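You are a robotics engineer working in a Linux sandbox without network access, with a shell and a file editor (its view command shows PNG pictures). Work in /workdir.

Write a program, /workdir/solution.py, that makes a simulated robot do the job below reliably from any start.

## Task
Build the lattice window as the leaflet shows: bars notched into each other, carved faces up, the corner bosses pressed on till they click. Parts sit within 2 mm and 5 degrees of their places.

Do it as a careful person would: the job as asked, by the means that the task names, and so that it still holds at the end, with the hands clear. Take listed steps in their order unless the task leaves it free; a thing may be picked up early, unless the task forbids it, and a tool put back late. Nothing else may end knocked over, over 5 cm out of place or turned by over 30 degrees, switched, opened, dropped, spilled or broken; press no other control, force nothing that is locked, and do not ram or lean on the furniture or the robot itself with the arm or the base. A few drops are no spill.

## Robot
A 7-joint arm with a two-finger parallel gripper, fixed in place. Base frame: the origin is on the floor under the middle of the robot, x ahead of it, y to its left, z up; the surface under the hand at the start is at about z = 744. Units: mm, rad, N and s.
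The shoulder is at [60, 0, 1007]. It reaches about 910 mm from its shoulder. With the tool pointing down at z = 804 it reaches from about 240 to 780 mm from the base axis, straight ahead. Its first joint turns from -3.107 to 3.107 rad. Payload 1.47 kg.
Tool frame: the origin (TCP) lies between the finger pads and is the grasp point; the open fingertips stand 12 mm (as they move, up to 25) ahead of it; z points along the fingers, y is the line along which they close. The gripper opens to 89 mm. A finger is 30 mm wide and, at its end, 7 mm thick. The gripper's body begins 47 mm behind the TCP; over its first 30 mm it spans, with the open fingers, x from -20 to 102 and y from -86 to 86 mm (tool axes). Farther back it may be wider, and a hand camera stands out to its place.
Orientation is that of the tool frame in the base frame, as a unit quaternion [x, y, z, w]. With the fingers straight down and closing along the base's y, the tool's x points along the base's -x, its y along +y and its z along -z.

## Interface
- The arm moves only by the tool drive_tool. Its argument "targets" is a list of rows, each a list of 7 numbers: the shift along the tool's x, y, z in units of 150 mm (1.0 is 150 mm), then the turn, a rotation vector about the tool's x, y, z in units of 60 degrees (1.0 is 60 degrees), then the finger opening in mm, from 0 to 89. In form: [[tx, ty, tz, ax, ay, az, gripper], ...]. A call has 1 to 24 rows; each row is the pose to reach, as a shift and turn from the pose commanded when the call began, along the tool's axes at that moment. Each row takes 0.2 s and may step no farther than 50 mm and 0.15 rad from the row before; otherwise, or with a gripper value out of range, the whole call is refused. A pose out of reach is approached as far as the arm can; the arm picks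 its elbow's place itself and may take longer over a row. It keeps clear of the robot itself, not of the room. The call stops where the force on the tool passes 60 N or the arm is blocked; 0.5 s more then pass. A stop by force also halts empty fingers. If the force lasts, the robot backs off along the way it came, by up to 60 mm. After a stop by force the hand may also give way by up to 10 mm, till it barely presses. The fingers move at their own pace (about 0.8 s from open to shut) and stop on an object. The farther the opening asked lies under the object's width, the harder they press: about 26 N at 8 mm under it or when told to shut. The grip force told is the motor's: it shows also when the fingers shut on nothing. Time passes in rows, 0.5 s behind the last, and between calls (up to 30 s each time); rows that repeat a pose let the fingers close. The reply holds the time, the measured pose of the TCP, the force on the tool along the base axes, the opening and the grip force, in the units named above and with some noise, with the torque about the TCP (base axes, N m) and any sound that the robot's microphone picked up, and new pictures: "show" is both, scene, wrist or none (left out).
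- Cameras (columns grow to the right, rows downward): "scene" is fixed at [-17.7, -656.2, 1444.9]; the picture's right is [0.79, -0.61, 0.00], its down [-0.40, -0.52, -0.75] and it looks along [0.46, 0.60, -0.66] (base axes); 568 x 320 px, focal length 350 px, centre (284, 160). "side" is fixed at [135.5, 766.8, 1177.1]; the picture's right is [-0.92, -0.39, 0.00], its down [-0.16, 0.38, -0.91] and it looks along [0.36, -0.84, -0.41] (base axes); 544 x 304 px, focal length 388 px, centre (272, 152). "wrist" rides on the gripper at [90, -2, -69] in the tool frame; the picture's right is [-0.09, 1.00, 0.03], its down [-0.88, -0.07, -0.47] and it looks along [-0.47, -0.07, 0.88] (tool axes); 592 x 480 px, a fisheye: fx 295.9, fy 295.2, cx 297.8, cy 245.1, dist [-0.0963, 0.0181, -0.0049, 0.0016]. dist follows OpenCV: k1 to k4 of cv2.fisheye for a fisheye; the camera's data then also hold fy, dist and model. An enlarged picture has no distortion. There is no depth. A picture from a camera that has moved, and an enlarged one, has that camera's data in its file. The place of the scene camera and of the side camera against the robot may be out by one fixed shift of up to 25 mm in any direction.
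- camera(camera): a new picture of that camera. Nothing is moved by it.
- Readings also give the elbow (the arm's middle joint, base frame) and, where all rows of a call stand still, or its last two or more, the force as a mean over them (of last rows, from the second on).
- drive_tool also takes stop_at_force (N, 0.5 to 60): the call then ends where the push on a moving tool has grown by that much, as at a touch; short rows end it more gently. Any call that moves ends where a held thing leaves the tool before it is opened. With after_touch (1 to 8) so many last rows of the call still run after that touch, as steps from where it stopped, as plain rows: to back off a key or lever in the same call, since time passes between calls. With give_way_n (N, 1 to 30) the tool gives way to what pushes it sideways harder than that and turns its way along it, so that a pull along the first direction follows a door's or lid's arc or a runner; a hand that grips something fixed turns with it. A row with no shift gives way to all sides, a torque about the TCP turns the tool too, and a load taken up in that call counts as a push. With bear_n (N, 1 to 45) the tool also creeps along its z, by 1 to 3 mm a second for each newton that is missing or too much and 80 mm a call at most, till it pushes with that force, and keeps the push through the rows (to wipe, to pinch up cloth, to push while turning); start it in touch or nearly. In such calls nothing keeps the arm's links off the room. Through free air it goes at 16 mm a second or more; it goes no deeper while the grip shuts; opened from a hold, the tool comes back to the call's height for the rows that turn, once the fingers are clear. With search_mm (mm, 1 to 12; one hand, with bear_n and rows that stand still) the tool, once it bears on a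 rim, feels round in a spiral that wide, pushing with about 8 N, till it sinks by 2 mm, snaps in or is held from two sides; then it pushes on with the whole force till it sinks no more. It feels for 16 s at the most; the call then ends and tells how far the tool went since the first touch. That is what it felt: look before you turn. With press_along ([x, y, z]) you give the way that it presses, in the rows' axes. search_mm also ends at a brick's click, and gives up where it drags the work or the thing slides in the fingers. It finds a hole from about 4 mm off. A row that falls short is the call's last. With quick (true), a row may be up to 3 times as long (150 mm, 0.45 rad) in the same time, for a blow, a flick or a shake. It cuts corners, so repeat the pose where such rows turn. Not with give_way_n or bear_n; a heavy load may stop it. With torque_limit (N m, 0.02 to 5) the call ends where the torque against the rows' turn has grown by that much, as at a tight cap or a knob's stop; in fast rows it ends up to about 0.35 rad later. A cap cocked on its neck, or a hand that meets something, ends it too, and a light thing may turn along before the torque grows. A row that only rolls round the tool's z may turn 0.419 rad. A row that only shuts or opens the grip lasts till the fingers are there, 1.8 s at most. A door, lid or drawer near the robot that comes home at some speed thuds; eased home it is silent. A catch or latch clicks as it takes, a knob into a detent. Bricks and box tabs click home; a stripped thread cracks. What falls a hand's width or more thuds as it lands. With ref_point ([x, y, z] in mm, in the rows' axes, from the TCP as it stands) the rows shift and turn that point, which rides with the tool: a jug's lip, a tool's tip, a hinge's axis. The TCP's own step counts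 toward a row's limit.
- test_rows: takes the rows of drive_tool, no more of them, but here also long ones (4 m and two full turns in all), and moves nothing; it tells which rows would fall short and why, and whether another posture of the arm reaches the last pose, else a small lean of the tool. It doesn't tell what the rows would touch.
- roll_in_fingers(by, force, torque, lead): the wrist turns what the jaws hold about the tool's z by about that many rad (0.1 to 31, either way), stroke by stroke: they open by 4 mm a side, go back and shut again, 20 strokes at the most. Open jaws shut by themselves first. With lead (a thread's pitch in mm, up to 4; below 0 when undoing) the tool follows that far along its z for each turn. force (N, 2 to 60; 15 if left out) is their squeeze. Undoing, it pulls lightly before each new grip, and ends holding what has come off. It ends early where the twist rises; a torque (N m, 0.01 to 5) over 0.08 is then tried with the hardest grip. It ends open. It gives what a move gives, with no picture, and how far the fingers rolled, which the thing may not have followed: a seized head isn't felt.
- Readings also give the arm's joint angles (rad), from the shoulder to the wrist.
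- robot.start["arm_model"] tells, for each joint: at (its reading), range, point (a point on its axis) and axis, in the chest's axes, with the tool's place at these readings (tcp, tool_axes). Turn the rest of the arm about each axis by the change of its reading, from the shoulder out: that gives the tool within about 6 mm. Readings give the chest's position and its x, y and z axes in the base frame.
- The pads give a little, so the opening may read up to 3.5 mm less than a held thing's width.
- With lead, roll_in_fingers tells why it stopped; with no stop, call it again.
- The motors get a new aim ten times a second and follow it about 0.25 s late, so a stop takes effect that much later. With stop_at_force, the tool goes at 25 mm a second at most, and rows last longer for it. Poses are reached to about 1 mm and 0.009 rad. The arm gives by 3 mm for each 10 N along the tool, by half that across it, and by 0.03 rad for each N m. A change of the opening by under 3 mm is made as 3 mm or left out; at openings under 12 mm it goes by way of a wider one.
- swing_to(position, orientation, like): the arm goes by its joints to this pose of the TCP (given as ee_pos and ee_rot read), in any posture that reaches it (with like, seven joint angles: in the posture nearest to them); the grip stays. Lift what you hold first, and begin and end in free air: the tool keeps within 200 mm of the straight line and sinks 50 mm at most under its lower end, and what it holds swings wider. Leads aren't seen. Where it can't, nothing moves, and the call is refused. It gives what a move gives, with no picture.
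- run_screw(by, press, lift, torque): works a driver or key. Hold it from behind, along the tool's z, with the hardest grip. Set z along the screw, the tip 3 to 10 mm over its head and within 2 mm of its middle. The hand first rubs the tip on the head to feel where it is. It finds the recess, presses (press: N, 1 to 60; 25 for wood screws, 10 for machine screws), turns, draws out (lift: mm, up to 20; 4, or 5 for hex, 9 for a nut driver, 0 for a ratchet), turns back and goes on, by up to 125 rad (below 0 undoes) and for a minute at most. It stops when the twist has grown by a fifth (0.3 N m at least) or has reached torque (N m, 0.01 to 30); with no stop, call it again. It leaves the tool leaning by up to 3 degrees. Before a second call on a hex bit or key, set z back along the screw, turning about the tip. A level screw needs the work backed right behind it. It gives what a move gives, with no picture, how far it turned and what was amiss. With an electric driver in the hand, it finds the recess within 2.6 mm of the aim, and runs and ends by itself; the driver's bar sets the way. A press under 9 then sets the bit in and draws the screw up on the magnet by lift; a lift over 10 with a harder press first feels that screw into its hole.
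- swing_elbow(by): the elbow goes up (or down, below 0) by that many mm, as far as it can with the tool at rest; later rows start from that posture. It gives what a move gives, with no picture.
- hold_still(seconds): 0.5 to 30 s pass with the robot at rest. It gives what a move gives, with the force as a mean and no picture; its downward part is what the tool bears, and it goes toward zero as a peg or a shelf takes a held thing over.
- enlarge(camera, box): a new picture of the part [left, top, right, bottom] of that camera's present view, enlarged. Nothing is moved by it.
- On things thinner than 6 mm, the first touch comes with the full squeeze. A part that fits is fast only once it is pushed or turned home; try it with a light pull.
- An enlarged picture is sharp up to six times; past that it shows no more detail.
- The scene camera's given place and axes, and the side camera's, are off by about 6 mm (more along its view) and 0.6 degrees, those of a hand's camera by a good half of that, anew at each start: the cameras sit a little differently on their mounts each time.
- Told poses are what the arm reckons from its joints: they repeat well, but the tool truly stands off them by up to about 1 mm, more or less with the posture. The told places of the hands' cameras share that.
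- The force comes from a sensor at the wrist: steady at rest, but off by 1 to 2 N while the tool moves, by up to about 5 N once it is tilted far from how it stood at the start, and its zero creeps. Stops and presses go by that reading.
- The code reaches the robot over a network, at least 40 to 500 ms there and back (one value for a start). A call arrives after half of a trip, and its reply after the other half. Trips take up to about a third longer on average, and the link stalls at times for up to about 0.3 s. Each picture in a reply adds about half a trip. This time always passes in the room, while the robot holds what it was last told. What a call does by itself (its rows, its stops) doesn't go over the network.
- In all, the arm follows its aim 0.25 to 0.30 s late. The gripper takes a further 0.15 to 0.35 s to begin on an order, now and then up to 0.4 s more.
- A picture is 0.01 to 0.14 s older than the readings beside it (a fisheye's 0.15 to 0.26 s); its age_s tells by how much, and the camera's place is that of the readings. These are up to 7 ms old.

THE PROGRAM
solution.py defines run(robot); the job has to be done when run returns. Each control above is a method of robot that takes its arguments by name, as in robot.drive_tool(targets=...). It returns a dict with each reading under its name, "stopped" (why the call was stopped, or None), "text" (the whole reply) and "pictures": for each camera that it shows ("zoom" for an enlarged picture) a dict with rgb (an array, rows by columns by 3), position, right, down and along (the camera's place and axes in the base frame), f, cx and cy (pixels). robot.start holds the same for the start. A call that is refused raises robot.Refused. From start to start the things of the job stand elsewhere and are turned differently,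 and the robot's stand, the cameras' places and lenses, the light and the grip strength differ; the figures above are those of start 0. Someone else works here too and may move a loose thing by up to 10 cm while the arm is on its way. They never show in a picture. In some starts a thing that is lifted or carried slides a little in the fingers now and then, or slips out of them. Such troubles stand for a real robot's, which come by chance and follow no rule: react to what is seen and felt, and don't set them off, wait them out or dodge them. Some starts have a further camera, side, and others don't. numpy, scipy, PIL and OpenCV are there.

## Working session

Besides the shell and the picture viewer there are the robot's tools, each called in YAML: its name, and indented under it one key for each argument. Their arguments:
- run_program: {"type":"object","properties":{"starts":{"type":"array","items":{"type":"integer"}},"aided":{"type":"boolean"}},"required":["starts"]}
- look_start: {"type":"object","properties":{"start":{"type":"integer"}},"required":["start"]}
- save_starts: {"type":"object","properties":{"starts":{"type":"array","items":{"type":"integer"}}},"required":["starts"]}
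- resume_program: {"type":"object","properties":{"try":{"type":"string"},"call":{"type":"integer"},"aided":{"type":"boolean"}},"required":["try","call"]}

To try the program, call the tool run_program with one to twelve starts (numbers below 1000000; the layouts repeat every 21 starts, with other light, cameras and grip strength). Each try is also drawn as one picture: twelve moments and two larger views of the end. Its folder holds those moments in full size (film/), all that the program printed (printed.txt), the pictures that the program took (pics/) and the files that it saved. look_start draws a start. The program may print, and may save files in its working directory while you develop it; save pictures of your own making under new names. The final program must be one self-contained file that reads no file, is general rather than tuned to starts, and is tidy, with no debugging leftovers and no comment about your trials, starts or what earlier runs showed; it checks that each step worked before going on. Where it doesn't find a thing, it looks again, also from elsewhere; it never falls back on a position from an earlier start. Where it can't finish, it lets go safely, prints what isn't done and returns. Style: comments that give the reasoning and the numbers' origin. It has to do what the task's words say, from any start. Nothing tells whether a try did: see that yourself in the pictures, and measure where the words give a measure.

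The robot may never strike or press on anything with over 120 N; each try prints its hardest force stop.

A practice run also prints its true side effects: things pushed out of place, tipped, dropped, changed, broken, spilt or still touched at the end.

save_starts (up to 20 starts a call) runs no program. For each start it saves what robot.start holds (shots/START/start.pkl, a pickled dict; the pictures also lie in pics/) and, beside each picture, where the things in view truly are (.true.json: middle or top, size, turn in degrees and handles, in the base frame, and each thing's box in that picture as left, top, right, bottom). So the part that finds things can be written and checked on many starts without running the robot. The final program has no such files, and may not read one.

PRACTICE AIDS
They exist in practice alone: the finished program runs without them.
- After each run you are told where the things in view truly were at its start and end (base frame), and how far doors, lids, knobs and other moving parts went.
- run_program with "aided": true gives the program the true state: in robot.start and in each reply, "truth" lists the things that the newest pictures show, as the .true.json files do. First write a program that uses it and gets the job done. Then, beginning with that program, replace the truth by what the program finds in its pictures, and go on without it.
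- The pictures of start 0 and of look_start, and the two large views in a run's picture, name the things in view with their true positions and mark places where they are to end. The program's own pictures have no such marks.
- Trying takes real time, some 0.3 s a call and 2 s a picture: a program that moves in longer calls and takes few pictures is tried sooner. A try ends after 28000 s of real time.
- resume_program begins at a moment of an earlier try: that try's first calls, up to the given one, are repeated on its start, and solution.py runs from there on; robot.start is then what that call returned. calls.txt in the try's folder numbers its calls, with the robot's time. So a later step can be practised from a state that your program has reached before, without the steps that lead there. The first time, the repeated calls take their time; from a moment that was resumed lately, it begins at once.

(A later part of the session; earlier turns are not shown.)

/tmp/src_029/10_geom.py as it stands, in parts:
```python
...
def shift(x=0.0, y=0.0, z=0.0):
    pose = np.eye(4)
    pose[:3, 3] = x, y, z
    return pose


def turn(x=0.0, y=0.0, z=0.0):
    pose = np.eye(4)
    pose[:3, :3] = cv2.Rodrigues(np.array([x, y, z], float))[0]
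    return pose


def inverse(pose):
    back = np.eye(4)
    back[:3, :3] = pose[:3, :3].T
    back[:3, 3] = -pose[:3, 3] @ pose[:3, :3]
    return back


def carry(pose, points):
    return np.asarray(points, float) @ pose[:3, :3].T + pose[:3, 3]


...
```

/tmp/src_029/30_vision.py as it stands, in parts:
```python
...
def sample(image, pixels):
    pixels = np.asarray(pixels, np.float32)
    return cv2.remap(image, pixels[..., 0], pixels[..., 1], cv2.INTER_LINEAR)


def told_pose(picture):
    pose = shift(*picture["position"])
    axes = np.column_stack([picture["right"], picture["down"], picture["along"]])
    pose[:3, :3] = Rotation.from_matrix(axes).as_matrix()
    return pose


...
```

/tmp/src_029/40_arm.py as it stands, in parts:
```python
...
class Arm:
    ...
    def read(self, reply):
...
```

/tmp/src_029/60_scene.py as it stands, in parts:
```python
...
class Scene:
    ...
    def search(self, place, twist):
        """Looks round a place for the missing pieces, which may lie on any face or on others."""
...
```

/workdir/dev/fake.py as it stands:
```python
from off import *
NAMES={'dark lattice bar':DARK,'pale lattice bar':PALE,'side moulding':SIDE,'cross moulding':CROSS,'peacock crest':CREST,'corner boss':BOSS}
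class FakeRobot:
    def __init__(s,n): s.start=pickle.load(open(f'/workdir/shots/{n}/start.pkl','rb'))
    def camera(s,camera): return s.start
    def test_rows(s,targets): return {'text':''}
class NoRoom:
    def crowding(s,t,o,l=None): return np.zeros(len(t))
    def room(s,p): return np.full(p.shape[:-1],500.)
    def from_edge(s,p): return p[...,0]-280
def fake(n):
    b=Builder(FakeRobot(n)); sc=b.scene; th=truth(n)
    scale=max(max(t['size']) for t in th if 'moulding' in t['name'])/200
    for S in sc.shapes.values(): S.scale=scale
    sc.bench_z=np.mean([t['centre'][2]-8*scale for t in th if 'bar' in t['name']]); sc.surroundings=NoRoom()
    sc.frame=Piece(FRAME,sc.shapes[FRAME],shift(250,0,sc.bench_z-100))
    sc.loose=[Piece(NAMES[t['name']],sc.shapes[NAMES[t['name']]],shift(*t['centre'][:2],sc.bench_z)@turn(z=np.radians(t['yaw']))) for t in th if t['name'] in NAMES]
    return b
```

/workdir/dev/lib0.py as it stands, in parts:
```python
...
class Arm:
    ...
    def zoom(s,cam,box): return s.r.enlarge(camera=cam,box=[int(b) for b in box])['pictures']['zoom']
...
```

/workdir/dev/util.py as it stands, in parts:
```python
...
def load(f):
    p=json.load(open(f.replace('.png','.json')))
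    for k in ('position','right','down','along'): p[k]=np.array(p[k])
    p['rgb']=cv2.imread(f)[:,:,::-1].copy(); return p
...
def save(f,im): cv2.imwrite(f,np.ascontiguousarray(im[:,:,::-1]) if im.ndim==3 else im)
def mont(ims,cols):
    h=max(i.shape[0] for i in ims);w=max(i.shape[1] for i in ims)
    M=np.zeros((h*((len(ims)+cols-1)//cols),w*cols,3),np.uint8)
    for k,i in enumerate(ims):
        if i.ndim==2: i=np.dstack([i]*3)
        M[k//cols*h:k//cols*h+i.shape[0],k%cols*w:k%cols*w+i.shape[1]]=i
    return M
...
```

```bash
cd /workdir && cat src/30_vision.py src/35_search.py
```

```text
# ----------------------------------------------------------------------------
# Pictures, and fitting a shape to the edges in them
# ----------------------------------------------------------------------------

def sample(image, pixels):
    pixels = np.asarray(pixels, np.float32)
    return cv2.remap(image, pixels[..., 0], pixels[..., 1], cv2.INTER_LINEAR)


def told_pose(picture):
    pose = shift(*picture["position"])
    axes = np.column_stack([picture["right"], picture["down"], picture["along"]])
    pose[:3, :3] = Rotation.from_matrix(axes).as_matrix()
    return pose


class View:
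    """An enlarged (so undistorted) picture of the wrist camera."""

    def __init__(self, picture, tool, mount, opening):
        self.rgb = np.asarray(picture["rgb"], np.uint8)
        self.f = picture["f"]
        self.centre = np.array([picture["cx"], picture["cy"]]) - 0.5  # to pixel indices
        self.tool, self.mount = tool, mount
        self.opening, self.hand = opening, hand_shape(round(opening))
        smooth = cv2.GaussianBlur(self.rgb.astype(np.float32), (0, 0), 0.8)
        self.light = cv2.blur(smooth.mean(2), (9, 9))
        self.slope_u = cv2.Scharr(smooth, -1, 1, 0, scale=1 / 32)
        self.slope_v = cv2.Scharr(smooth, -1, 0, 1, scale=1 / 32)
        self.grain = float(np.median(np.linalg.norm(self.slope_u[::3, ::3], axis=2)
                                     + np.linalg.norm(self.slope_v[::3, ::3], axis=2))) / 2

    @property
    def camera(self):
        return self.tool @ self.mount

    @property
    def eye(self):
        return self.camera[:3, 3]

    def align(self, seen, pose):
        """Corrects the camera's place so that a thing measured at `seen` comes out at `pose`."""
        self.mount = inverse(self.tool) @ pose @ inverse(seen) @ self.camera

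    def coarse(self):
        """The same view at a third of the size, and rid of thin lines."""
        rgb = cv2.resize(cv2.medianBlur(self.rgb, 9), None, fx=1 / 3, fy=1 / 3,
                         interpolation=cv2.INTER_AREA)
        cx, cy = (self.centre + 0.5) / 3
        return View(dict(rgb=rgb, f=self.f / 3, cx=cx, cy=cy), self.tool, self.mount, self.opening)

    def project(self, points):
        local = carry(inverse(self.camera), points)
        return self.centre + self.f * local[..., :2] / np.maximum(local[..., 2:], 1e-3)

    def rays(self, pixels):
        flat = (np.asarray(pixels, float) - self.centre) / self.f
        return np.concatenate([flat, np.ones_like(flat[..., :1])], -1) @ self.camera[:3, :3].T

    def holds(self, pixels, margin=3):
        last = np.array(self.rgb.shape[1::-1]) - 1
        return ((pixels > margin) & (pixels < last - margin)).all(-1)

    def free(self):
        """A mask of the pixels that the hand doesn't cover."""
        mask = np.ones(self.rgb.shape[:2], np.float32)
        for solid in self.hand.solids:
            outline = np.clip(self.project(carry(self.tool, solid.corners)), -2e4, 2e4)
            cv2.fillConvexPoly(mask, cv2.convexHull(outline.astype(np.int32)), 0)
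        return mask


def visible_edges(shape, pose, view, others=()):
    """The rows of the shape's edges that the view shows, with the others in the way."""
    edges = shape.edges
    sight = carry(inverse(pose), view.eye) - edges[:, :3] * shape.scale
    facing = np.column_stack([(unit(sight) * edges[:, k:k + 3]).sum(1) for k in (6, 9)])
    keep = (facing.max(1) > 0) & ((edges[:, 16] != ROUNDED) | (facing.min(1) <= 0))
    sharpness = facing.max(1) * view.f / np.linalg.norm(sight, axis=1)  # px per mm of the face
    keep &= (edges[:, 16] != PAINT) | ((facing[:, 0] > 0.3) & (sharpness > 1.5 / edges[:, 17]))
    keep &= np.abs((unit(sight) * edges[:, 3:6]).sum(1)) < 0.9  # not seen end on
    # A wall of some 10 mm that shows as under 2 px merges its two edges: use the nearer one.
    keep &= (edges[:, 16] != CREASE) | (sharpness > 0.2)
    points = carry(pose, edges[:, :3] * shape.scale)
    keep &= view.holds(view.project(points))
    for other, place in [(shape, pose), (view.hand, view.tool), *others]:
        keep[keep] = ~other.hides(place, points[keep], view.eye)
    edges = edges[keep]
    edges[:, :3] -= BEVEL * (edges[:, 6:9] + edges[:, 9:12]) * (edges[:, 16:17] == CREASE)
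    return edges


def lengthwise(edges):
    return np.abs(edges[:, 3]) > 0.999


def drawn(edges, scale, pose, view):
    """The edges' points, pixels, directions in the picture and signs of their slopes."""
    points = carry(pose, edges[:, :3] * scale)
    pixels = view.project(points)
    along = unit(view.project(points + edges[:, 3:6] @ pose[:3, :3].T) - pixels)
    across = along[:, ::-1] * (1, -1)
    brighter = view.project(points + edges[:, 12:15] @ pose[:3, :3].T) - pixels
    return points, pixels, along, across, np.sign((brighter * across).sum(1).round(6))


def match_edges(edges, scale, pose, view, reach):
    """Looks up to `reach` px across each edge point for the picture's edge.

    Returns the points, the normals of the planes through the eye and the found
    edges (in px per mm), the misses in px and how clear each edge is (0 to 1).
    """
    points, pixels, along, across, sign = drawn(edges, scale, pose, view)
    steps = np.arange(-np.ceil(reach) - 1, np.ceil(reach) + 2)
    line = pixels[:, None] + steps[:, None] * across[:, None]
    slope_u, slope_v = (sum(sample(slope, line + k * along[:, None]) for k in (-1.5, 0, 1.5)) / 3
                        for slope in (view.slope_u, view.slope_v))
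    crossing = slope_u * across[:, :1, None] + slope_v * across[:, 1:, None]
    lengthwise = slope_u * along[:, :1, None] + slope_v * along[:, 1:, None]
    strength = np.linalg.norm(crossing, axis=2)
    fits = strength > 2 * np.linalg.norm(lengthwise, axis=2)
    fits &= crossing.sum(2) * sign[:, None] >= 0
    left, middle, right = strength[:, :-2], strength[:, 1:-1], strength[:, 2:]
    # The wood's figure and the camera's grain make slopes of about this size.
    floor = 1.5 * view.grain + 0.02 * sample(view.light, pixels[:, None])
    clear = middle ** 2 / (middle ** 2 + floor ** 2)
    clear *= fits[:, 1:-1] & (middle >= left) & (middle > right) & (clear > 0.3)
    best = np.argmax(clear * middle ** 0.25 * np.exp(-(steps[1:-1] / reach) ** 2), axis=1)
    left, middle, right, clear = (values[np.arange(len(best)), best]
                                  for values in (left, middle, right, clear))
    peak = np.clip((right - left) / np.maximum(4 * middle - 2 * left - 2 * right, 1e-6), -1, 1)
    found = pixels + (steps[best + 1] + peak)[:, None] * across
    planes = unit(np.cross(view.rays(found), view.rays(found + along)))
    planes *= np.abs(((view.project(points + planes) - pixels) * across).sum(1))[:, None]
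    return points, planes, ((points - view.eye) * planes).sum(1), clear


def edge_equations(edges, scale, pose, view, reach):
    """Weighted linear equations in the pose (6), the scale (1) and the camera's mount (6)."""
    points, planes, miss, clear = match_edges(edges, scale, pose, view, reach)
    own, seen = planes @ pose[:3, :3], planes @ view.camera[:3, :3]
    rates = np.column_stack([own, np.cross(edges[:, :3] * scale, own), (own * edges[:, :3]).sum(1),
                             -seen, np.cross(seen, carry(inverse(view.camera), points))])
    return rates, miss, clear * edges[:, 15] / EDGE_STEP


def robust_step(rates, miss, weight, spread, prior, drift):
    """The least-squares step with outliers weighted down, drawn toward a prior."""
    step = np.zeros(rates.shape[1])
    for width in (2 * spread, spread, spread, spread):
        trust = weight / (1 + ((miss + rates @ step) / width) ** 2) ** 2 / spread ** 2
        normal = rates.T @ (rates * trust[:, None]) + np.diag(prior ** -2.0)
        step = -np.linalg.solve(normal, rates.T @ (trust * miss) + drift / prior ** 2)
    return step


def finest_reach(pose, view):
    """How far (px) from its place an edge is still looked for once a fit is done."""
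    return max(2.5, 0.8 * view.f / np.linalg.norm(pose[:3, 3] - view.eye))


def agreement(shape, pose, views, others=()):
    """The share of the shape's visible edges that the views bear out (0 to 1).

    Lengthwise edges and the rest are judged apart, since any straight line,
    such as the bench's edge, bears out the lengthwise ones.
    """
    found, shown = np.zeros(2), np.zeros(2)
    for view in views:
        edges = visible_edges(shape, pose, view, others)
        if len(edges):
            reach = finest_reach(pose, view)
            points, _, miss, clear = match_edges(edges, shape.scale, pose, view, reach)
            seen = (np.abs(miss) < 0.38 * reach) * np.minimum(clear / 0.6, 1)
            light = sample(view.light, view.project(points)[None])[0]
            plain = np.where((light > 25) & (light < 230), 1, 0.3)  # glare and gloom hide edges
            group = lengthwise(edges).astype(int)
            found += np.bincount(group, edges[:, 15] * seen, 2)
            shown += np.bincount(group, edges[:, 15] * np.maximum(seen, plain), 2)
    overall = found.sum() / max(shown.sum(), 20.0)
    return float(np.sqrt(np.prod((found + 10 * overall) / (shown + 10))))


def fit(shape, pose, views, freedom, reach=3.0, others=()):
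    """Moves the pose until the shape's edges lie on those in the views.

    `freedom` is how far the pose is expected to be off, along and about its
    own axes; `reach` how far (mm) edges are first looked for.
    """
    first, freedom = pose, np.asarray(freedom, float)
    distance = np.mean([np.linalg.norm(pose[:3, 3] - view.eye) for view in views])
    finest = finest_reach(pose, views[0])
    widest = max(reach * views[0].f / distance, 1.2 * finest)
    for index, pixels in enumerate([widest, *np.geomspace(widest, finest, 6), finest]):
        if index % 3 == 0:
            shown = [(visible_edges(shape, pose, view, others), view) for view in views]
        parts = [edge_equations(edges, shape.scale, pose, view, pixels)
                 for edges, view in shown if len(edges)]
        if not parts:
            return first, 0.0
        rates, miss, weight = (np.concatenate(values) for values in zip(*parts))
        pose = nudged(pose, robust_step(rates[:, :6], miss, weight, pixels / 3, freedom,
                                        offset(first, pose)))
    return pose, agreement(shape, pose, views, others)


# ----------------------------------------------------------------------------
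# Finding shapes: edge directions are compared, since the wood of the bench
# may have the very colour of a part
# ----------------------------------------------------------------------------

def direction_field(slope_u, slope_v, floor):
    """Per pixel: the edge's direction without its sign (2 values) and with it (2 values)."""
    uu, vv, uv = (slope_u ** 2).sum(2), (slope_v ** 2).sum(2), (slope_u * slope_v).sum(2)
    energy = uu + vv + floor ** 2
    root = np.sqrt(3 * energy)
    return np.dstack([(uu - vv) / energy, 2 * uv / energy,
                      slope_u.sum(2) / root, slope_v.sum(2) / root])


def telling(edges):
    """How much each edge point counts in a search: lengthwise edges tell little."""
    return edges[:, 15] * np.where(lengthwise(edges), 0.4, 1)


def direction_weights(across, sign, length):
    """What direction_field should hold at edge points, scaled so that a full match sums to 1."""
    u, v = across.T
    plain = sign == 0
    return np.column_stack([plain * (u * u - v * v), plain * 2 * u * v, sign * u, sign * v]) \
        * (length / length.sum())[:, None]


def steps_grid(*spans):
    """All nudges whose six numbers run over (reach, step); None holds one at zero."""
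    axes = [[0.0] if span is None else np.arange(-span[0], span[0] + span[1] / 2, span[1])
            for span in spans]
    return np.array(list(itertools.product(*axes)))


def best_nudges(shape, pose, view, steps, slack, others=(), count=4):
    """The few distinct nudged poses that match best; `slack` (mm) is the grid's fineness."""
    edges = visible_edges(shape, pose, view, others)
    if len(edges) < 6:
        return [pose]
    edges = edges[::len(edges) // 400 + 1]
    _, _, _, across, sign = drawn(edges, shape.scale, pose, view)
    weights = direction_weights(across, sign, telling(edges))
    field = direction_field(view.slope_u, view.slope_v, 1.5 * view.grain + 0.02 * view.light)
    field = cv2.GaussianBlur(field * view.free()[..., None], (0, 0),
                             0.4 * slack * view.f / np.linalg.norm(pose[:3, 3] - view.eye))
    scores = []
    for some in np.array_split(steps, len(steps) // 500 + 1):
        turns = Rotation.from_rotvec(some[:, 3:]).as_matrix()
        points = edges[:, :3] * shape.scale @ turns.transpose(0, 2, 1) + some[:, None, :3]
        scores.append((sample(field, view.project(carry(pose, points))) * weights).sum((1, 2)))
    scores, best = np.concatenate(scores), []
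    levers = np.r_[1, 1, 1, [shape.size.max() / 2] * 3]
    for _ in range(count):
        step = steps[scores.argmax()]
        best.append(nudged(pose, step))
        scores[np.abs((steps - step) * levers).max(1) < 1.6 * slack] = -1
    return best


def plan_points(low, high, cell, z):
    x, y = np.meshgrid(np.arange(low[0], high[0], cell), np.arange(low[1], high[1], cell))
    return np.dstack([x, y, np.full_like(x, z)])


def plan_field(view, points, cell):
    """The direction field of a level plane of points, `cell` mm apart."""
    pixels = view.project(points)
    shrink = cell * view.f / (view.eye[2] - points[0, 0, 2])
    plan = sample(cv2.GaussianBlur(view.rgb.astype(np.float32), (0, 0), 0.45 * shrink), pixels)
    shown = cv2.erode(sample(view.free(), pixels), np.ones((5, 5))) > 0.99
    slopes = [cv2.Scharr(plan, -1, k, 1 - k, scale=1 / 32) for k in (1, 0)]
    return direction_field(*slopes, 2 * view.grain + 0.03 * plan.mean(2)) * shown[..., None]


def rub_out(field, points, cell, view, things):
    """Takes the edges of known things out of a plan field, but not edges that cross them."""
    def cells(spots):
        spots = view.eye + (spots - view.eye) * (points[0, 0, 2] - view.eye[2]) \
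            / (spots[:, 2:] - view.eye[2])
        return (spots - points[0, 0])[:, :2] / cell

    for shape, pose in things:
        edges = visible_edges(shape, pose, view, things)
        spots = carry(pose, edges[:, :3] * shape.scale)
        u, v = unit(cells(spots + edges[:, 3:6] @ pose[:3, :3].T) - cells(spots)).T
        for step in itertools.product((-1, 0, 1), repeat=2):
            x, y = np.clip(np.rint(cells(spots) + step), 0, np.array(field.shape[1::-1]) - 1).T
            at = y.astype(int), x.astype(int)
            alike = field[at][:, 0] * (v * v - u * u) - field[at][:, 1] * 2 * u * v
            field[at] *= (alike < 0.85 * np.linalg.norm(field[at][:, :2], axis=1))[:, None]


def plan_outline(shape, rest, cell):
    """The uppermost edges from straight above: places, normals, signs of slope, lengths."""
    edges = shape.edges[shape.edges[:, 17] > 3 * cell]
    points = carry(rest, edges[:, :3] * shape.scale)
    along, bright = edges[:, 3:6] @ rest[:3, :3].T, edges[:, 12:15] @ rest[:3, :3].T
    facing = np.column_stack([edges[:, k:k + 3] @ rest[2, :3] for k in (6, 9)])
    flat = edges[:, 16] != ROUNDED
    keep = (facing.max(1) > 0.01) & (np.abs(along[:, 2]) < 0.5) & (flat | (facing.min(1) <= 0.01))
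    if (keep & flat).any():
        keep &= flat & (points[:, 2] > points[flat, 2].max() - 7 * shape.scale)
    across = unit(along[keep, 1::-1] * (1, -1))
    sign = np.sign((bright[keep, :2] * across).sum(1).round(6))
    return points[keep, :2], across, sign, telling(edges[keep])


def plan_matches(field, points, cell, shape, rest, period, count):
    """The best matches of a resting shape in a plan field, as (score, x, y, yaw)."""
    places, across, sign, length = plan_outline(shape, rest, cell)
    radius = np.linalg.norm(places, axis=1).max()
    half = int(radius / cell) + 4
    padded = cv2.copyMakeBorder(cv2.GaussianBlur(field, (0, 0), 0.5), half, half, half, half,
                                cv2.BORDER_CONSTANT)
    scores = np.full(field.shape[:2], -1, np.float32)
    yaws = np.zeros_like(scores)
    for yaw in np.linspace(0, period, int(period * radius / (2 * cell)) + 1, endpoint=False):
        spin = turn(z=yaw)[:2, :2].T
        cells = np.rint(places @ spin / cell).astype(int) + half
        template = np.zeros((2 * half + 1, 2 * half + 1, 4), np.float32)
        np.add.at(template, (cells[:, 1], cells[:, 0]),
                  direction_weights(across @ spin, sign, length))
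        score = cv2.matchTemplate(padded, template, cv2.TM_CCORR)
        yaws[score > scores] = yaw
        scores = np.maximum(scores, score)
    matches, size = [], np.ptp(places, axis=0)
    for _ in range(count):
        at = np.unravel_index(scores.argmax(), scores.shape)
        matches.append((float(scores[at]), *points[at][:2], float(yaws[at])))
        local = np.abs((points[..., :2] - points[at][:2]) @ turn(z=yaws[at])[:2, :2])
        scores[(local < 0.55 * size).all(2)] = -1
    return matches
```

```bash
cd /workdir && cat src/50_bench.py src/55_room.py
```

```text
# ----------------------------------------------------------------------------
# What lies on the bench
# ----------------------------------------------------------------------------

KIT = {DARK: 4, PALE: 4, CREST: 1, SIDE: 2, CROSS: 2, BOSS: 4}
PERIOD = {DARK: np.pi, PALE: np.pi, SIDE: np.pi, CROSS: np.pi, CREST: 2 * np.pi, BOSS: 0.0}
ROUGH_BENCH_Z = 744.0  # the task's figure, used only to aim the first pictures
LEVEL = (5, 5, 0.02, 0.001, 0.001, 0.05)  # freedom of a thing that lies flat on the bench
ANYHOW = (5, 5, 5, 0.2, 0.2, 0.2)


class Piece:
    def __init__(self, kind, shape, pose, score=0.0):
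        self.kind, self.shape, self.pose, self.score = kind, shape, pose, score
        self.setbacks = 0

    @property
    def middle(self):
        return carry(self.pose, (0, 0, self.shape.size[2] / 2))

    @property
    def corners(self):
        return carry(self.pose, self.shape.corners)

    @property
    def skin(self):
        return carry(self.pose, self.shape.skin)

    def laid_flat(self, bench_z):
        """Its pose when tipped onto the nearest face (or, for the round boss, its rim)."""
        up = self.pose[2, :3]
        face = up * (np.abs(up) == np.abs(up).max())
        if self.kind == BOSS and abs(up[2]) < 0.71:
            face = up * (1, 1, 0)
        level = turn(*-lean_of(self.pose[:3, :3] @ unit(face))) @ turn(*rotvec(self.pose))
        return shift(*self.middle[:2], bench_z) @ self.shape.resting(level)

    def gap(self, points):
        return self.shape.gap(self.pose, points)

    def overlaps(self, other):
        """Whether the two take up the same room, judged by points well inside this one."""
        core = (self.shape.skin - (0, 0, self.shape.size[2] / 2)) * (0.9, 0.3, 0.3)
        return np.mean(other.gap(self.middle + core @ self.pose[:3, :3].T) < 0.5) > 0.2


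def around(points, margin):
    """The points, each spread out level by the margin."""
    spread = margin * np.array([(1, 0, 0), (-1, 0, 0), (0, 1, 0), (0, -1, 0)])
    return (np.reshape(points, (-1, 1, 3)) + spread).reshape(-1, 3)


def best_of(fits):
    return max(fits, key=lambda pose_and_score: pose_and_score[1])


def best_fit(shape, pose, views, steps, slack, freedom, others=()):
    """Searches the nudges in the first view, then fits the best few in all views."""
    return best_of(fit(shape, start, views, freedom, 1.5 * slack, others)
                   for start in best_nudges(shape, pose, views[0], steps, slack, others, 3))


def slide_fit(shape, result, views, freedom, others):
    """Notches and carving repeat, so a long piece is tried at whole pitches from a fit."""
    pitches = (32, 16.8) if shape.size[1] < shape.size[2] else (36.5,)  # a bar's, a moulding's
    for _ in range(5):
        slid = best_of(fit(shape, result[0] @ shift(side * pitch * shape.scale), views, freedom,
                           1.5, others) for pitch in pitches for side in (-1, 1))
        if slid[1] <= result[1]:
            break
        result = slid
    return result


def level_fit(shape, pose, views, reach, others=(), freedom=LEVEL):
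    """Fits a shape whose height and tilt are known, within `reach` mm of the pose."""
    slack = reach / 5
    radius = np.ptp(carry(pose, shape.corners), axis=0)[:2].max() / 2
    spin = None if shape.solids[0].kind == ROUNDED else (0.6 * reach / radius, slack / radius)
    steps = steps_grid((reach, slack), (reach, slack), None, None, None, spin)
    steps = (steps.reshape(-1, 2, 3) @ pose[:3, :3]).reshape(-1, 6)
    freedom = (np.reshape(freedom, (2, 3)) @ np.abs(pose[:3, :3])).ravel()
    if shape.is_long and abs(pose[2, 0]) < 0.05:
        steps = steps_grid((40, 1.2), (reach, 1), None, None, None, (0.03, 0.01))
        steps = (steps.reshape(-1, 2, 3) @ (turn(z=-yaw_of(pose)) @ pose)[:3, :3]).reshape(-1, 6)
        result = best_fit(shape, pose, views, steps, 1.1, freedom, others)
        return slide_fit(shape, result, views, freedom, others) if result[1] > 0.3 else result
    return best_fit(shape, pose, views, steps, slack, freedom, others)


def free_fit(shape, pose, views, eye, others):
    """Fits a shape that may lie anyhow, and has so far been seen only from `eye`.

    That leaves its distance open, and for a long one how it slopes toward the eye.
    """
    sight = unit(carry(inverse(pose), eye))
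    moves = np.zeros((6, 6))
    moves[0, 0], moves[2, :3], moves[5, 3:] = 1, sight, sight
    moves[1, :3] = moves[4, 3:] = unit(np.cross(sight, (1, 0, 0)))
    if len(views) > 1:
        spans = None, None, (14, 1), None, (0.1, 0.0125) if shape.is_long else None, None
    elif shape.is_long:
        spans = (40, 1.6), (3, 1.5), (10, 5), None, (0.3, 0.1), (0.015, 0.015)
    else:
        spans = (4, 1), (4, 1), (10, 10), None, None, None
    pose, _ = best_fit(shape, pose, views, steps_grid(*spans) @ moves, 1.5, ANYHOW, others)
    return fit(shape, pose, views, ANYHOW, 1.5, others)


def held_fit(shape, held, view):
    """Fits a shape between the pads, where it can only slide in their plane and swing."""
    def searched(slides, freedom):
        steps = [offset(held, shift(*slide[:3]) @ turn_about((0, 0, 18), slide[3:]) @ held)
                 for slide in slides]
        return best_fit(shape, view.tool @ held, [view], np.array(steps), 1.2, freedom)

    def own(*freedom):
        return (np.reshape(freedom, (2, 3)) @ (np.abs(held[:3, :3]) > 0.3)).ravel()

    if not shape.is_long:
        # One camera can't tell a small piece's distance or swing: any slide shows along x.
        pose, score = searched(steps_grid((12, 0.6), None, None, None, None, None),
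                               own(1.5, 0.1, 0.005, 0.001, 0.001, 0.003))
        # So close up, a harmless millimetre spoils the match, so it is judged with some play.
        return pose, max(score, fit(shape, pose, [view], own(1.5, 0.5, 1, 0.03, 0.05, 0.03), 1.5)[1])
    result = fit(shape, view.tool @ held, [view], own(2, 0.05, 2, 0.001, 0.05, 0.001), 1.5)
    if result[1] < 0.8:
        slid = searched(steps_grid((12, 1.2), None, (8, 1), None, (0.3, 0.015), None),
                        own(2, 0.3, 2, 0.02, 0.05, 0.02))
        if slid[1] > result[1] + 0.1:
            return slid
    return result


def match_frame(shape, view, bench_z):
    """How well, and where, the frame best matches a wide picture."""
    cell = 3.0
    points = plan_points(view.eye[:2] - 330, view.eye[:2] + 330, cell, bench_z + FRAME_TOP)
    field = plan_field(view, points, cell)
    score, x, y, yaw = plan_matches(field, points, cell, shape, np.eye(4), 2 * np.pi, 1)[0]
    return score, shift(x, y, bench_z) @ turn(z=yaw)


def rough_frame_fit(shape, pose, view):
    """Before the calibration, scale and distance are confounded: the guess may be 40 mm out."""
    freedom = (9, 9, 20, 0.01, 0.01, 0.03)
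    steps = steps_grid((20, 4), (20, 4), (48, 4), None, None, None)
    pose, _ = best_fit(shape, pose, [view], steps, 4, freedom)
    steps = steps_grid((3, 1), (3, 1), (9, 3), None, None, (0.016, 0.008))
    return best_fit(shape, pose, [view], steps, 1, freedom)


def calibrate(shape, pose, views, mount):
    """Solves for the frame's pose and scale and for the camera's true mount together.

    Each view comes with a mount of its own that lays the frame on its picture.
    These are drawn toward the common one, to within the 0.2 mm and 0.5 mrad
    by which the arm's reckoning varies between neighbouring postures.
    """
    count, told = len(views), mount
    prior = np.r_[20, 20, 20, 0.001, 0.001, 0.1, 0.1, [6] * 3, [0.015] * 3,
                  ([0.2] * 3 + [0.0005] * 3) * count]
    for reach in (5, 5, 4, 3, 2.5, 2.5):
        blocks = []
        for k, view in enumerate(views):
            rates, miss, weight = edge_equations(visible_edges(shape, pose, view), shape.scale,
                                                 pose, view, reach)
            own = np.kron(np.eye(count)[k], rates[:, 7:])
            blocks.append((np.hstack([rates, own]), miss, 0.1 * weight))
        drift = np.concatenate([(0, 0, 0), lean_of(pose[:3, 2]) @ pose[:2, :2], (0, 0),
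                                offset(told, mount), *(offset(mount, view.mount) for view in views)])
        step = robust_step(*map(np.concatenate, zip(*blocks)), reach / 3, prior, drift)
        pose, mount = nudged(pose, step), nudged(mount, step[7:])
        shape.scale += step[6]
        for view, own in zip(views, step[13:].reshape(-1, 6)):
            view.mount = nudged(view.mount, step[7:13] + own)
    return pose, mount


# ----------------------------------------------------------------------------
# The room to move in
# ----------------------------------------------------------------------------

MAP_LOW, MAP_HIGH = np.array([100.0, -900.0]), np.array([1150.0, 900.0])  # covers the arm's reach
LEAFLET_LEAN = 0.5  # rad; its board measures about 420 by 310 mm and stands on a 200 mm foot


def look_up(grid, cell, points):
    index = np.moveaxis((points[..., :2] - MAP_LOW) / cell, -1, 0)[::-1]
    return ndimage.map_coordinates(grid, index, order=1, mode="nearest")


def signed_distance(inside, cell):
    """How far each cell of a grid is from a region (below 0: within it)."""
    if not inside.any():
        return np.full(inside.shape, 1e4)
    cells = ndimage.distance_transform_edt(~inside) - ndimage.distance_transform_edt(inside)
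    return (cells - 0.5 * np.sign(cells)) * cell


def bench_mask(view, bench_z, spots):
    """The pixels that have the bench's colour.

    That colour is first taken as the commonest one at the spots, and then
    followed outward as glare and shade change it bit by bit.
    """
    pixels = view.project(np.column_stack([spots, np.full(len(spots), bench_z)]))[None]
    shown = sample(view.free(), pixels)[0] > 0.99
    if not shown.any():
        return 0 * view.free()
    small = cv2.resize(view.rgb, None, fx=0.25, fy=0.25, interpolation=cv2.INTER_AREA)
    tone = np.log(cv2.medianBlur(small, 3) + np.float32(8))
    tone = np.dstack([tone[..., 0] - tone[..., 1], tone[..., 1] - tone[..., 2], tone.mean(2)])
    usual = np.zeros_like(tone) + np.median(sample(tone, pixels / 4)[0][shown], axis=0)
    for _ in range(12):
        spread = np.abs(usual) * (0.12, 0.2, 0) + (0.045, 0.04, 0.35)  # the wood's own figure
        mask = np.float32((np.abs(tone - usual) < spread).all(2))
        sure = cv2.erode(mask, np.ones((5, 5)))[..., None]
        sums = cv2.GaussianBlur(np.dstack([tone * sure, sure]), (0, 0), 7)
        usual = (sums[..., :3] + 0.01 * usual) / (sums[..., 3:] + 0.01)
    return cv2.resize(mask, view.rgb.shape[1::-1]) * view.free()


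def find_leaflet(frame, views):
    """The leaflet on its stand, if it is found in the stretch behind the lintel, else None."""
    back, top = 310 * np.sin(LEAFLET_LEAN), 310 * np.cos(LEAFLET_LEAN)
    board = Shape([Solid([(rectangle(-210, 210, 0, 1), 0),
                          (rectangle(-210, 210, back, back + 1), top)], ROUNDED)])
    guess, fits = frame.pose @ shift(y=265), []
    views = sorted(views, key=lambda view: -len(visible_edges(board, guess, view)))
    views = [view.coarse() for view in views[:3]]  # its printed border would pass for its outline
    for board.scale in np.arange(0.85, 1.2, 0.02):
        steps = steps_grid((128, 8), (80, 8), None, None, None, (0.3, 0.03))
        fits.append((*best_fit(board, guess, views, steps, 8, LEVEL), board.scale))
    pose, score, scale = best_of(fits)
    print("leaflet", offset(frame.pose, pose)[[0, 1, 5]], round(420 * scale), round(score, 2))  # DBG
    stand = Solid([(rectangle(-210, 210, 0, 200), 0), (rectangle(-210, 210, back, 200), top)])
    return Piece("leaflet", Shape([stand], scale=scale), pose) if score > 0.75 else None


def hand_balls(opening):
    """Balls (x, y, z, radius) round the fingers, their links, the gripper, camera and wrist."""
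    half = opening / 2
    return ([(0, side * y, z, radius) for side in (-1, 1)
             for y, z, radius in ((half + 5, 5, 20), (half + 15, -35, 25), (22, -85, 40))]
            + [(90, 0, -80, 28), (0, 0, -150, 50), (0, 0, -240, 60)])


class Surroundings:
    """Where the bench ends, and where tall things (the leaflet, ornaments) may stand.

    A 10 mm cube of space is free if some view shows bare bench, or a flat
    piece of the kit, through it or through one beneath it.
    """

    CELL = 10.0

    def __init__(self, views, masks, pieces, leaflet, bench_z):
        self.origin = np.r_[MAP_LOW, bench_z]
        ground = plan_points(self.origin, MAP_HIGH, self.CELL, bench_z)
        cubes = np.concatenate([ground + (0, 0, self.CELL * k) for k in range(30)])
        free = np.zeros(cubes.shape[:2], bool)
        votes = np.zeros(ground.shape[:2])
        for view, mask in zip(views, masks):
            mask = cv2.morphologyEx(mask, cv2.MORPH_OPEN, np.ones((7, 7)))
            for piece in pieces:
                outline = np.clip(view.project(around(piece.corners, 12)), -2e4, 2e4)
                cv2.fillConvexPoly(mask, cv2.convexHull(outline.astype(np.int32)), 1)
            free |= sample(mask * view.free(), view.project(cubes)) > 0.5
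            votes += sample((2 * mask - 1) * view.free(), view.project(ground))
        top = cv2.morphologyEx(np.uint8(votes > 0), cv2.MORPH_OPEN, np.ones((5, 5)))
        labels = cv2.connectedComponents(top)[1]
        largest = labels == np.bincount(labels[labels > 0], minlength=1).argmax()
        top = cv2.fillConvexPoly(0 * top, cv2.convexHull(cv2.findNonZero(np.uint8(largest))), 1)
        inland = signed_distance(top == 0, self.CELL)
        taken = np.cumprod(~free.reshape(30, *top.shape), axis=0) > 0
        taken &= taken[4] & (inland > 20)  # what is lower than 40 mm is a stain or a shadow
        taken &= np.linalg.norm(ground[..., :2], axis=2) > 450  # nearer in is the robot's stand
        gap = leaflet.gap(cubes).reshape(taken.shape) if leaflet else np.full(taken.shape, 1e4)
        taken &= gap[0] > 65  # the leaflet's fitted shape stands in for its colour and shadow
        # Brass mirrors the bench at its rim and a jug's belly overhangs, so the rest is let out.
        taken = ndimage.maximum_filter(taken, (5, 3, 3))
        self.distance = np.minimum(signed_distance(taken, self.CELL), gap)
        # A floor of the bench's colour could pass for it, so only the kit's own stretch is trusted.
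        outline = (np.vstack([piece.corners for piece in pieces])[:, :2] - MAP_LOW) / self.CELL
        used = cv2.fillConvexPoly(0 * top, cv2.convexHull(np.rint(outline).astype(np.int32)), 1)
        self.inland = np.minimum(inland, 75 - signed_distance(used > 0, self.CELL))

    def room(self, points):
        """How far each point is from the nearest tall thing."""
        index = np.moveaxis((points - self.origin) / self.CELL, -1, 0)[::-1]
        over = np.maximum(index[0] + 1 - len(self.distance), 0) * self.CELL
        return ndimage.map_coordinates(self.distance, index, order=1, mode="nearest") + over

    def from_edge(self, points):
        """How far each point lies in from the bench's edge."""
        return look_up(self.inland, self.CELL, points)

    def crowding(self, tools, opening, load=None):
        """How near hand and load come to tall things at each pose: 0 from 35 mm, 1 at 5 mm."""
        balls = hand_balls(opening)
        if load:
            length, width, _ = load.shape.size
            balls += [(*load.middle + along * (length - width) * load.pose[:3, 0], width / 2 + 3)
                      for along in np.linspace(-0.5, 0.5, 5)]
        balls = np.array(balls)
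        gaps = self.room(carry_each(tools, balls[:, :3])) - balls[:, 3]
        return (np.maximum((35 - gaps) / 30, 0) ** 4).sum(1)


class Ground:
    """A plan of the frame and the pieces: how high they reach and how far off they are."""

    CELL = 5.0

    def __init__(self, things, bench_z):
        tops = np.zeros(plan_points(MAP_LOW, MAP_HIGH, self.CELL, 0).shape[:2], np.float32)
        bodies = [carry(thing.pose, solid.corners * thing.shape.scale)
                  for thing in things for solid in thing.shape.solids]
        for corners in sorted(bodies, key=lambda corners: corners[:, 2].max()):
            outline = np.rint((corners[:, :2] - MAP_LOW) / self.CELL).astype(np.int32)
            cv2.fillConvexPoly(tops, cv2.convexHull(outline), float(corners[:, 2].max() - bench_z))
        self.gaps = ndimage.distance_transform_edt(tops == 0) * self.CELL
        self.tops = cv2.dilate(tops, np.ones((5, 5))) + bench_z

    def spacing(self, points):
        return look_up(self.gaps, self.CELL, points)

    def headroom(self, points):
        """How far the points, at the least, are over what lies within 10 mm of them."""
        return (points[:, 2] - look_up(self.tops, self.CELL, points)).min()
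```

```bash
cd /workdir && cat dev/real.py && sed -n 1,60p dev/off.py | cut -c1-170 && ls runs/024_start30 && ls runs/024_start30/pics | head -30 | tr '\n' ' ' && grep -h "^leaflet\|^calibrated" runs/024_start30/printed.txt; ls shots 2>/dev/null | tr '\n' ' '
```

```text
# rebuild the surveyed scene of a run offline (cached)
from fake import *
import re
def _load(run,n):
    d=rundir((run,n)); t=open(d+'/printed.txt').read()
    v=[float(x) for x in re.findall(r'-?\d+\.?\d*(?:e-?\d+)?',re.search(r'calibrated(.*)',t)[1])]
    err=float(re.search(r'\ntouch (\S+)',t)[1])
    calls=[l.split() for l in open(d+'/calls.txt')]
    files=sorted(glob.glob(d+'/pics/*zoom.json'),key=lambda s:int(s.split('/')[-1].split('_')[0]))
    ov=[]
    for f in files:
        j=json.load(open(f))
        if j['position'][2]>v[2]+390 and (not ov or np.linalg.norm(np.subtract(j['position'],last))>50): ov.append(f); last=j['position']
    k=len(re.findall(r'^frame ',t,re.M))
    ov=[f for f in ov if int(f.split('/')[-1].split('_')[0])>44+4*(k-1)][:10]
    return v,err,[load(f.replace('.json','.png')) for f in ov],t
def real(run,n):
    v,err,pics,t=_load(run,n)
    b=fake(n); sc=b.scene; arm=b.arm
    for S in sc.shapes.values(): S.scale=v[4]
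    sc.bench_z=v[2]+err; sc.frame.pose=shift(v[0],v[1],sc.bench_z)@turn(z=v[3])
    for p in sc.loose: p.pose[2,3]=sc.bench_z
    for m in re.findall(r'-> boss \[(.*?)\] \[(.*?)\]',t):
        x=np.array(m[0].split(),float)
        if float(m[1])>.55 and sc.frame.gap(x[None])[0]>5 and all(np.linalg.norm(p.middle-x)>10 for p in sc.loose): sc.loose.append(Piece(BOSS,sc.shapes[BOSS],shift(x[0],x[1],sc.bench_z)))
    arm.mount=shift(z=-err)@nudged(arm.told_mount,np.array(v[5:11])/[1,1,1,1e3,1e3,1e3])
    views=[View(p,told_pose(p)@inverse(arm.told_mount),arm.mount,89) for p in pics]
    spots=carry(sc.frame.pose,plan_points((-500,-100),(500,230),15,0).reshape(-1,3))
    masks=[bench_mask(w,sc.bench_z,spots[:,:2]) for w in views]
    sc.surroundings=Surroundings(views,[m.copy() for m in masks],sc.others(),find_leaflet(sc.frame,views),sc.bench_z)
    b.views,b.masks=views,masks
    return b
def cached(n):
    f=f'/tmp/real{n}.pkl'
    if not os.path.exists(f):
        b=real(RUNS[n],n); b.pic=hull_pic(b,(200,-800),(1100,750),4.5); del b.views,b.masks; pickle.dump(b,open(f,'wb'))
    return pickle.load(open(f,'rb'))
RUNS={0:13,13:14,8:14,1:15,2:15,3:15,9:17,16:17,4:17,5:17,6:18,7:18,10:18,11:18,12:18,14:18}
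def hull_pic(b,low=(450,-500),high=(1050,350),cell=1.5):
    sc=b.scene; im=mosaic(b.views,sc.bench_z,low,high,cell); P=plan_points(low,high,cell,sc.bench_z)
    for h,c in ((5,(0,255,0)),(80,(0,255,255)),(160,(0,0,255)),(240,(255,0,255))):
        m=np.uint8(sc.surroundings.room(P+(0,0,h))<0.5)
        cv2.drawContours(im,cv2.findContours(m,cv2.RETR_LIST,cv2.CHAIN_APPROX_NONE)[0],-1,c,1)
    cv2.drawContours(im,cv2.findContours(np.uint8(sc.surroundings.from_edge(P)>5),cv2.RETR_LIST,cv2.CHAIN_APPROX_NONE)[0],-1,(255,255,255),1)
    return im
if __name__=='__main__':
    save('/tmp/m.png',mont([cached(n).pic for n in map(int,sys.argv[1:])],8))
import os; os.environ['OMP_NUM_THREADS']=os.environ['OPENBLAS_NUM_THREADS']='1'
import sys,pickle,glob,json,time
from util import save,mont,loadall,load
from sol import *
np.set_printoptions(precision=2,suppress=True,linewidth=200)
def truth(s):
    th={}
    for f in glob.glob(f'/workdir/shots/{s}/pics/*.true.json'):
        for t in json.load(open(f))['things']: th[(t['name'],tuple(t['centre']))]=t
    return list(th.values())
def run_views(run):
    st=pickle.load(open(f"/workdir/shots/{run.split('start')[1]}/start.pkl",'rb')); T=shift(*st['ee_pos']); T[:3,:3]=Rotation.from_quat(st['ee_rot']).as_matrix()
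    M=inverse(T)@told_pose(st['pictures']['wrist'])
    return [View(v,told_pose(v)@inverse(M),M,89) for v in loadall(run)]
def mosaic(views,z,low=(150,-750),high=(1050,700),cell=1.):
    P=plan_points(low,high,cell,z); im=np.zeros(P.shape,np.uint8); best=np.zeros(P.shape[:2])
    for v in views:
        u=v.project(P); st=unit(v.eye-P)[...,2]*(sample(v.free(),u)>.99); b=st>best; im[b]=sample(v.rgb,u)[b]; best[b]=st[b]
    return im
def overlay(v,items,k=1.):
    im=cv2.resize(v.rgb,None,fx=k,fy=k,interpolation=cv2.INTER_CUBIC)
    for i,(S,p) in enumerate(items):
        e=visible_edges(S,p,v,items[:i]+items[i+1:]); u=(v.project(carry(p,e[:,:3]*S.scale))+.5)*k
        im[u[:,1].astype(int),u[:,0].astype(int)]=(0,255,255) if i else (0,255,0)
    return im
_S=kit_shapes(); _K={len(s.edges):k for k,s in _S.items()}
class Rec:
    def __init__(s,d):
        s.__dict__.update(d); s.d=d
        for x in _S.values(): x.scale=d['scale']
        s.views=[View(dict(rgb=cv2.imdecode(np.frombuffer(v['png'],np.uint8),1),f=v['f'],cx=v['centre'][0]+.5,cy=v['centre'][1]+.5),v['tool'],v['mount'],v['opening']) for
        s.pieces=[Piece(k,_S[k],p) for k,p in d['pieces']]; s.piece=s.pieces[0]
        s.blockers=[(_S[_K[min(_K,key=lambda m:abs(m-n))]],p) for n,p in d['blockers']]
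def rundir(run): return glob.glob(f'/workdir/runs/{run}*')[0] if not isinstance(run,tuple) else f'/workdir/runs/{run[0]:03d}_start{run[1]}'
def recs(run,want=None):
    f=open(rundir(run)+'/rec.pkl','rb'); n=0
    while True:
        try: d=pickle.load(f)
        except EOFError: return
        n+=1; d['n']=n
        if want is None or want(d): yield Rec(d)
calls.txt
film
film.png
pics
printed.txt
rec.pkl
solution.py
000_scene.json 000_scene.png 000_side.json 000_side.png 000_wrist.json 000_wrist.png 001_wrist.json 001_wrist.png 006_zoom.json 006_zoom.png 010_zoom.json 010_zoom.png 014_zoom.json 014_zoom.png 018_zoom.json 018_zoom.png 022_zoom.json 022_zoom.png 026_zoom.json 026_zoom.png 030_zoom.json 030_zoom.png 034_zoom.json 034_zoom.png 038_zoom.json 038_zoom.png 050_zoom.json 050_zoom.png 051_zoom.json 051_zoom.png calibrated [516.76  19.95 734.38] -1.604 0.9555 [ 0.37 -1.48 -7.95  0.88  1.75 -2.48] [0.09 0.06 0.1 ]
leaflet [-11.12 258.53   0.09] 407 0.97
0 1 10 11 12 13 14 15 16 17 18 19 2 21 22 23 24 25 26 27 28 29 3 30 31 32 33 34 35 36 37 38 39 4 40 5 6 7 8 9 
```

```bash
cd /workdir/dev && python3 - <<'E'
from off import *
import re
ims=[]
ds=sorted(glob.glob('/workdir/runs/02[34]_start*'))+sorted(glob.glob('/workdir/runs/019_start*'))+sorted(glob.glob('/workdir/runs/017_start*'))
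for d in ds:
    t=open(d+'/printed.txt').read()
    v=[float(x) for x in re.findall(r'-?\d+\.?\d*(?:e-?\d+)?',re.search(r'calibrated(.*)',t)[1])]
    m=re.search(r'\nleaflet(.*)',t)
    l=[float(x) for x in re.findall(r'-?\d+\.?\d*(?:e-?\d+)?',m[1])] if m else [0,265,0,420]
    P=shift(*v[:3])@turn(z=v[3])@shift(l[0],l[1])@turn(z=l[2]); s=l[3]/420
    x,h=np.meshgrid(np.linspace(-210,210,380),np.linspace(310,0,280))
    pts=carry(P,np.dstack([x,h*np.sin(.5),h*np.cos(.5)])*s)
    best=None
    files=sorted(glob.glob(d+'/pics/*zoom.json'),key=lambda s:int(s.split('/')[-1].split('_')[0]))[:70]
    im=np.zeros(pts.shape,np.uint8); q=np.zeros(pts.shape[:2])
    for f in files:
        j=json.load(open(f))
        C=told_pose(j); loc=carry(inverse(C),pts); u=np.array([j['cx'],j['cy']])+j['f']*loc[...,:2]/np.maximum(loc[...,2:],1)
        ok=((u>0)&(u<590)).all(2)
        if best is None or ok.mean()>best[0]: best=ok.mean(),f,u
    p=load(best[1].replace('.json','.png')); im=sample(np.asarray(p['rgb']),best[2])
    cv2.putText(im,d.split('start')[1],(5,20),0,.7,(255,0,0),2)
    ims.append(im)
print(len(ims))
save('/tmp/m.png',mont(ims[:20],5))
E
```

```text
24
```

View /tmp/m.png

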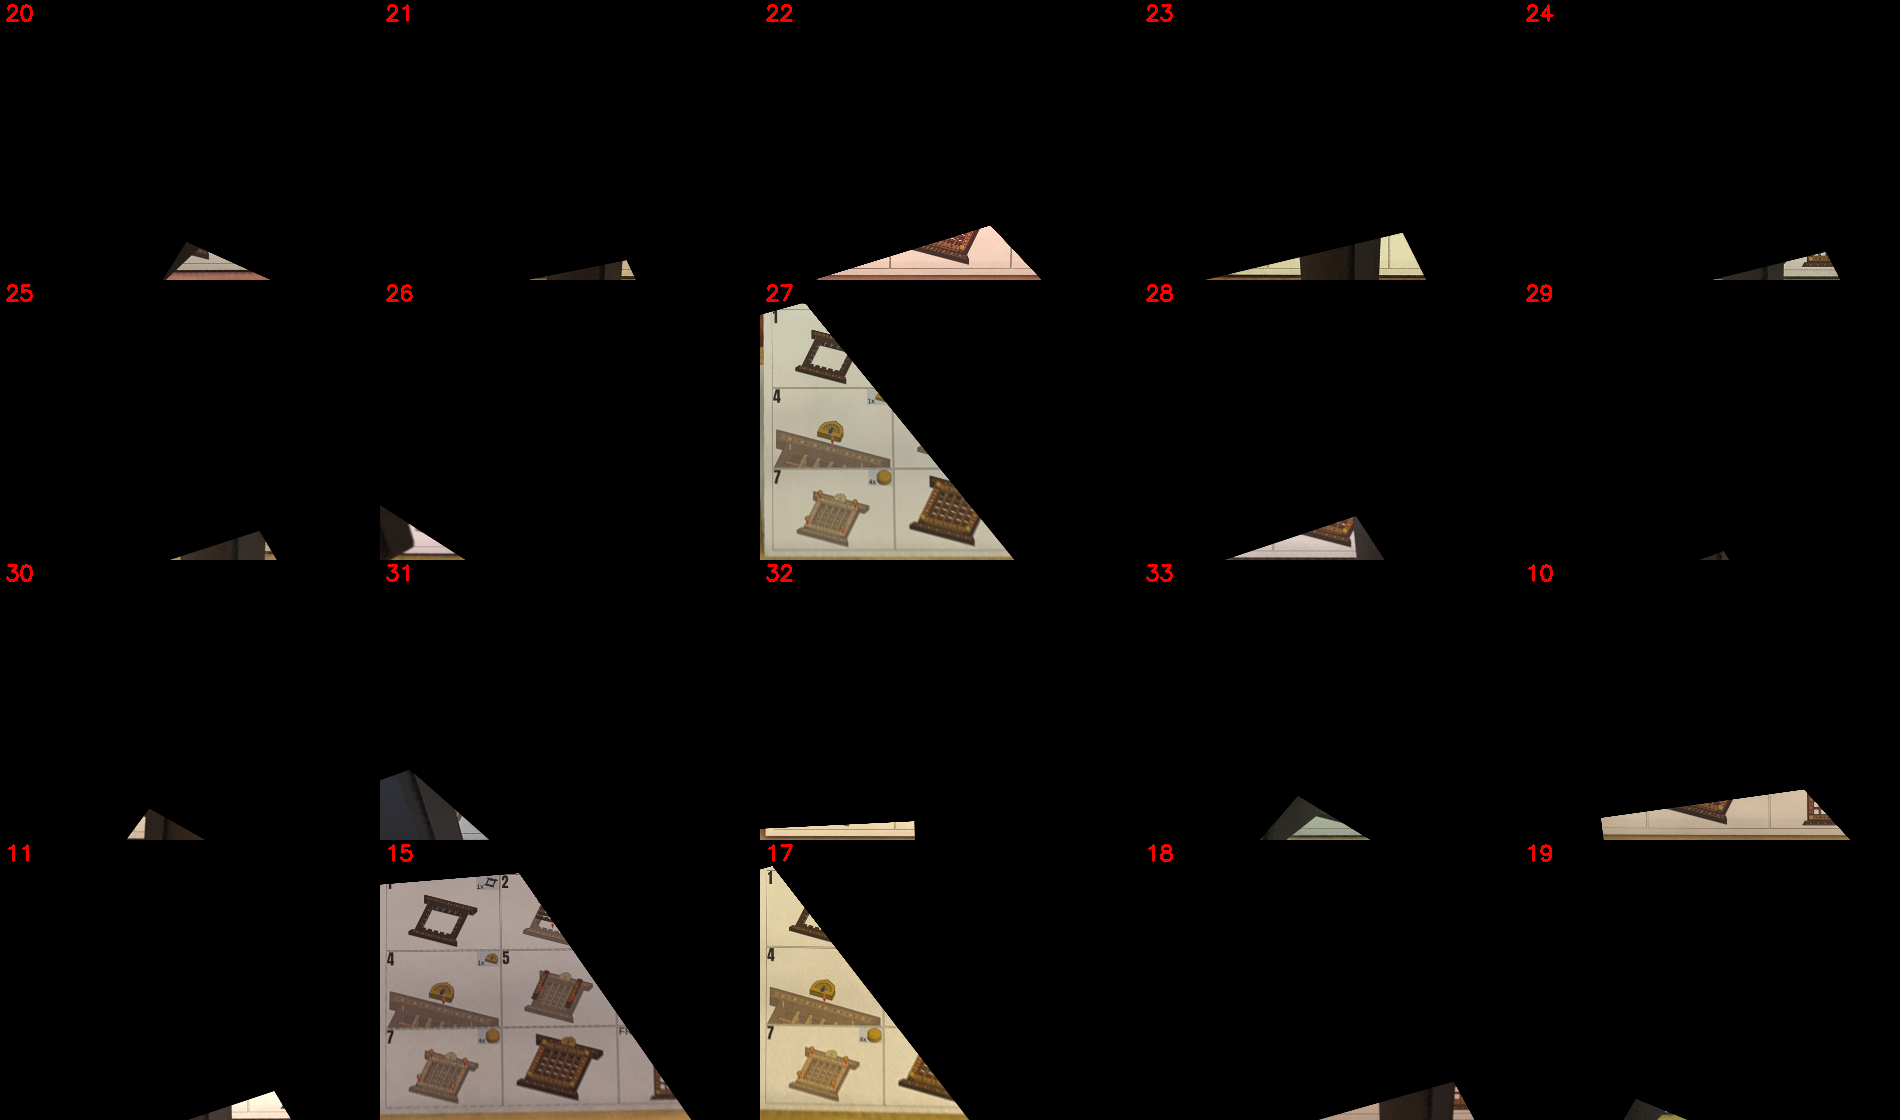

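```bash
cd /workdir/dev && python3 - <<'E'
from off import *
import re
ims=[]
ds=sorted(glob.glob('/workdir/runs/02[34]_start*'))+sorted(glob.glob('/workdir/runs/019_start*'))
for d in ds:
    t=open(d+'/printed.txt').read()
    v=[float(x) for x in re.findall(r'-?\d+\.?\d*(?:e-?\d+)?',re.search(r'calibrated(.*)',t)[1])]
    m=re.search(r'\nleaflet(.*)',t)
    l=[float(x) for x in re.findall(r'-?\d+\.?\d*(?:e-?\d+)?',m[1])] if m else [0,265,0,420]
    P=shift(*v[:3])@turn(z=v[3])@shift(l[0],l[1])@turn(z=l[2]); s=l[3]/420
    x,h=np.meshgrid(np.linspace(-210,210,300),np.linspace(310,0,220))
    pts=carry(P,np.dstack([x,h*np.sin(.5),h*np.cos(.5)])*s)
    best=None
    files=sorted(glob.glob(d+'/pics/*zoom.json'),key=lambda s:int(s.split('/')[-1].split('_')[0]))[:160]
    for f in files:
        j=json.load(open(f))
        C=told_pose(j); loc=carry(inverse(C),pts[::10,::10]); u=np.array([j['cx'],j['cy']])+j['f']*loc[...,:2]/np.maximum(loc[...,2:],1)
        ok=((u>0)&(u<590)).all(2)
        if best is None or ok.mean()>best[0]: best=ok.mean(),f,j
    j=best[2]; loc=carry(inverse(told_pose(j)),pts); u=np.array([j['cx'],j['cy']])+j['f']*loc[...,:2]/np.maximum(loc[...,2:],1)
    print(len(files),round(best[0],2),end=' | ')
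    p=load(best[1].replace('.json','.png')); im=sample(np.asarray(p['rgb']),u)
    cv2.putText(im,d.split('start')[1],(15,20),0,.6,(255,0,0),2)
    ims.append(im)
save('/tmp/m.png',mont(ims[:20],5))
E
```

```text
160 0.62 | 160 0.53 | 160 0.56 | 160 0.77 | 160 0.77 | 160 0.68 | 160 0.64 | 160 0.75 | 160 0.6 | 160 0.58 | 160 0.74 | 160 0.66 | 160 0.67 | 160 0.73 | 160 0.77 | 160 0.61 | 160 0.51 | 160 0.76 | 160 0.64 | 160 0.46 | 
```

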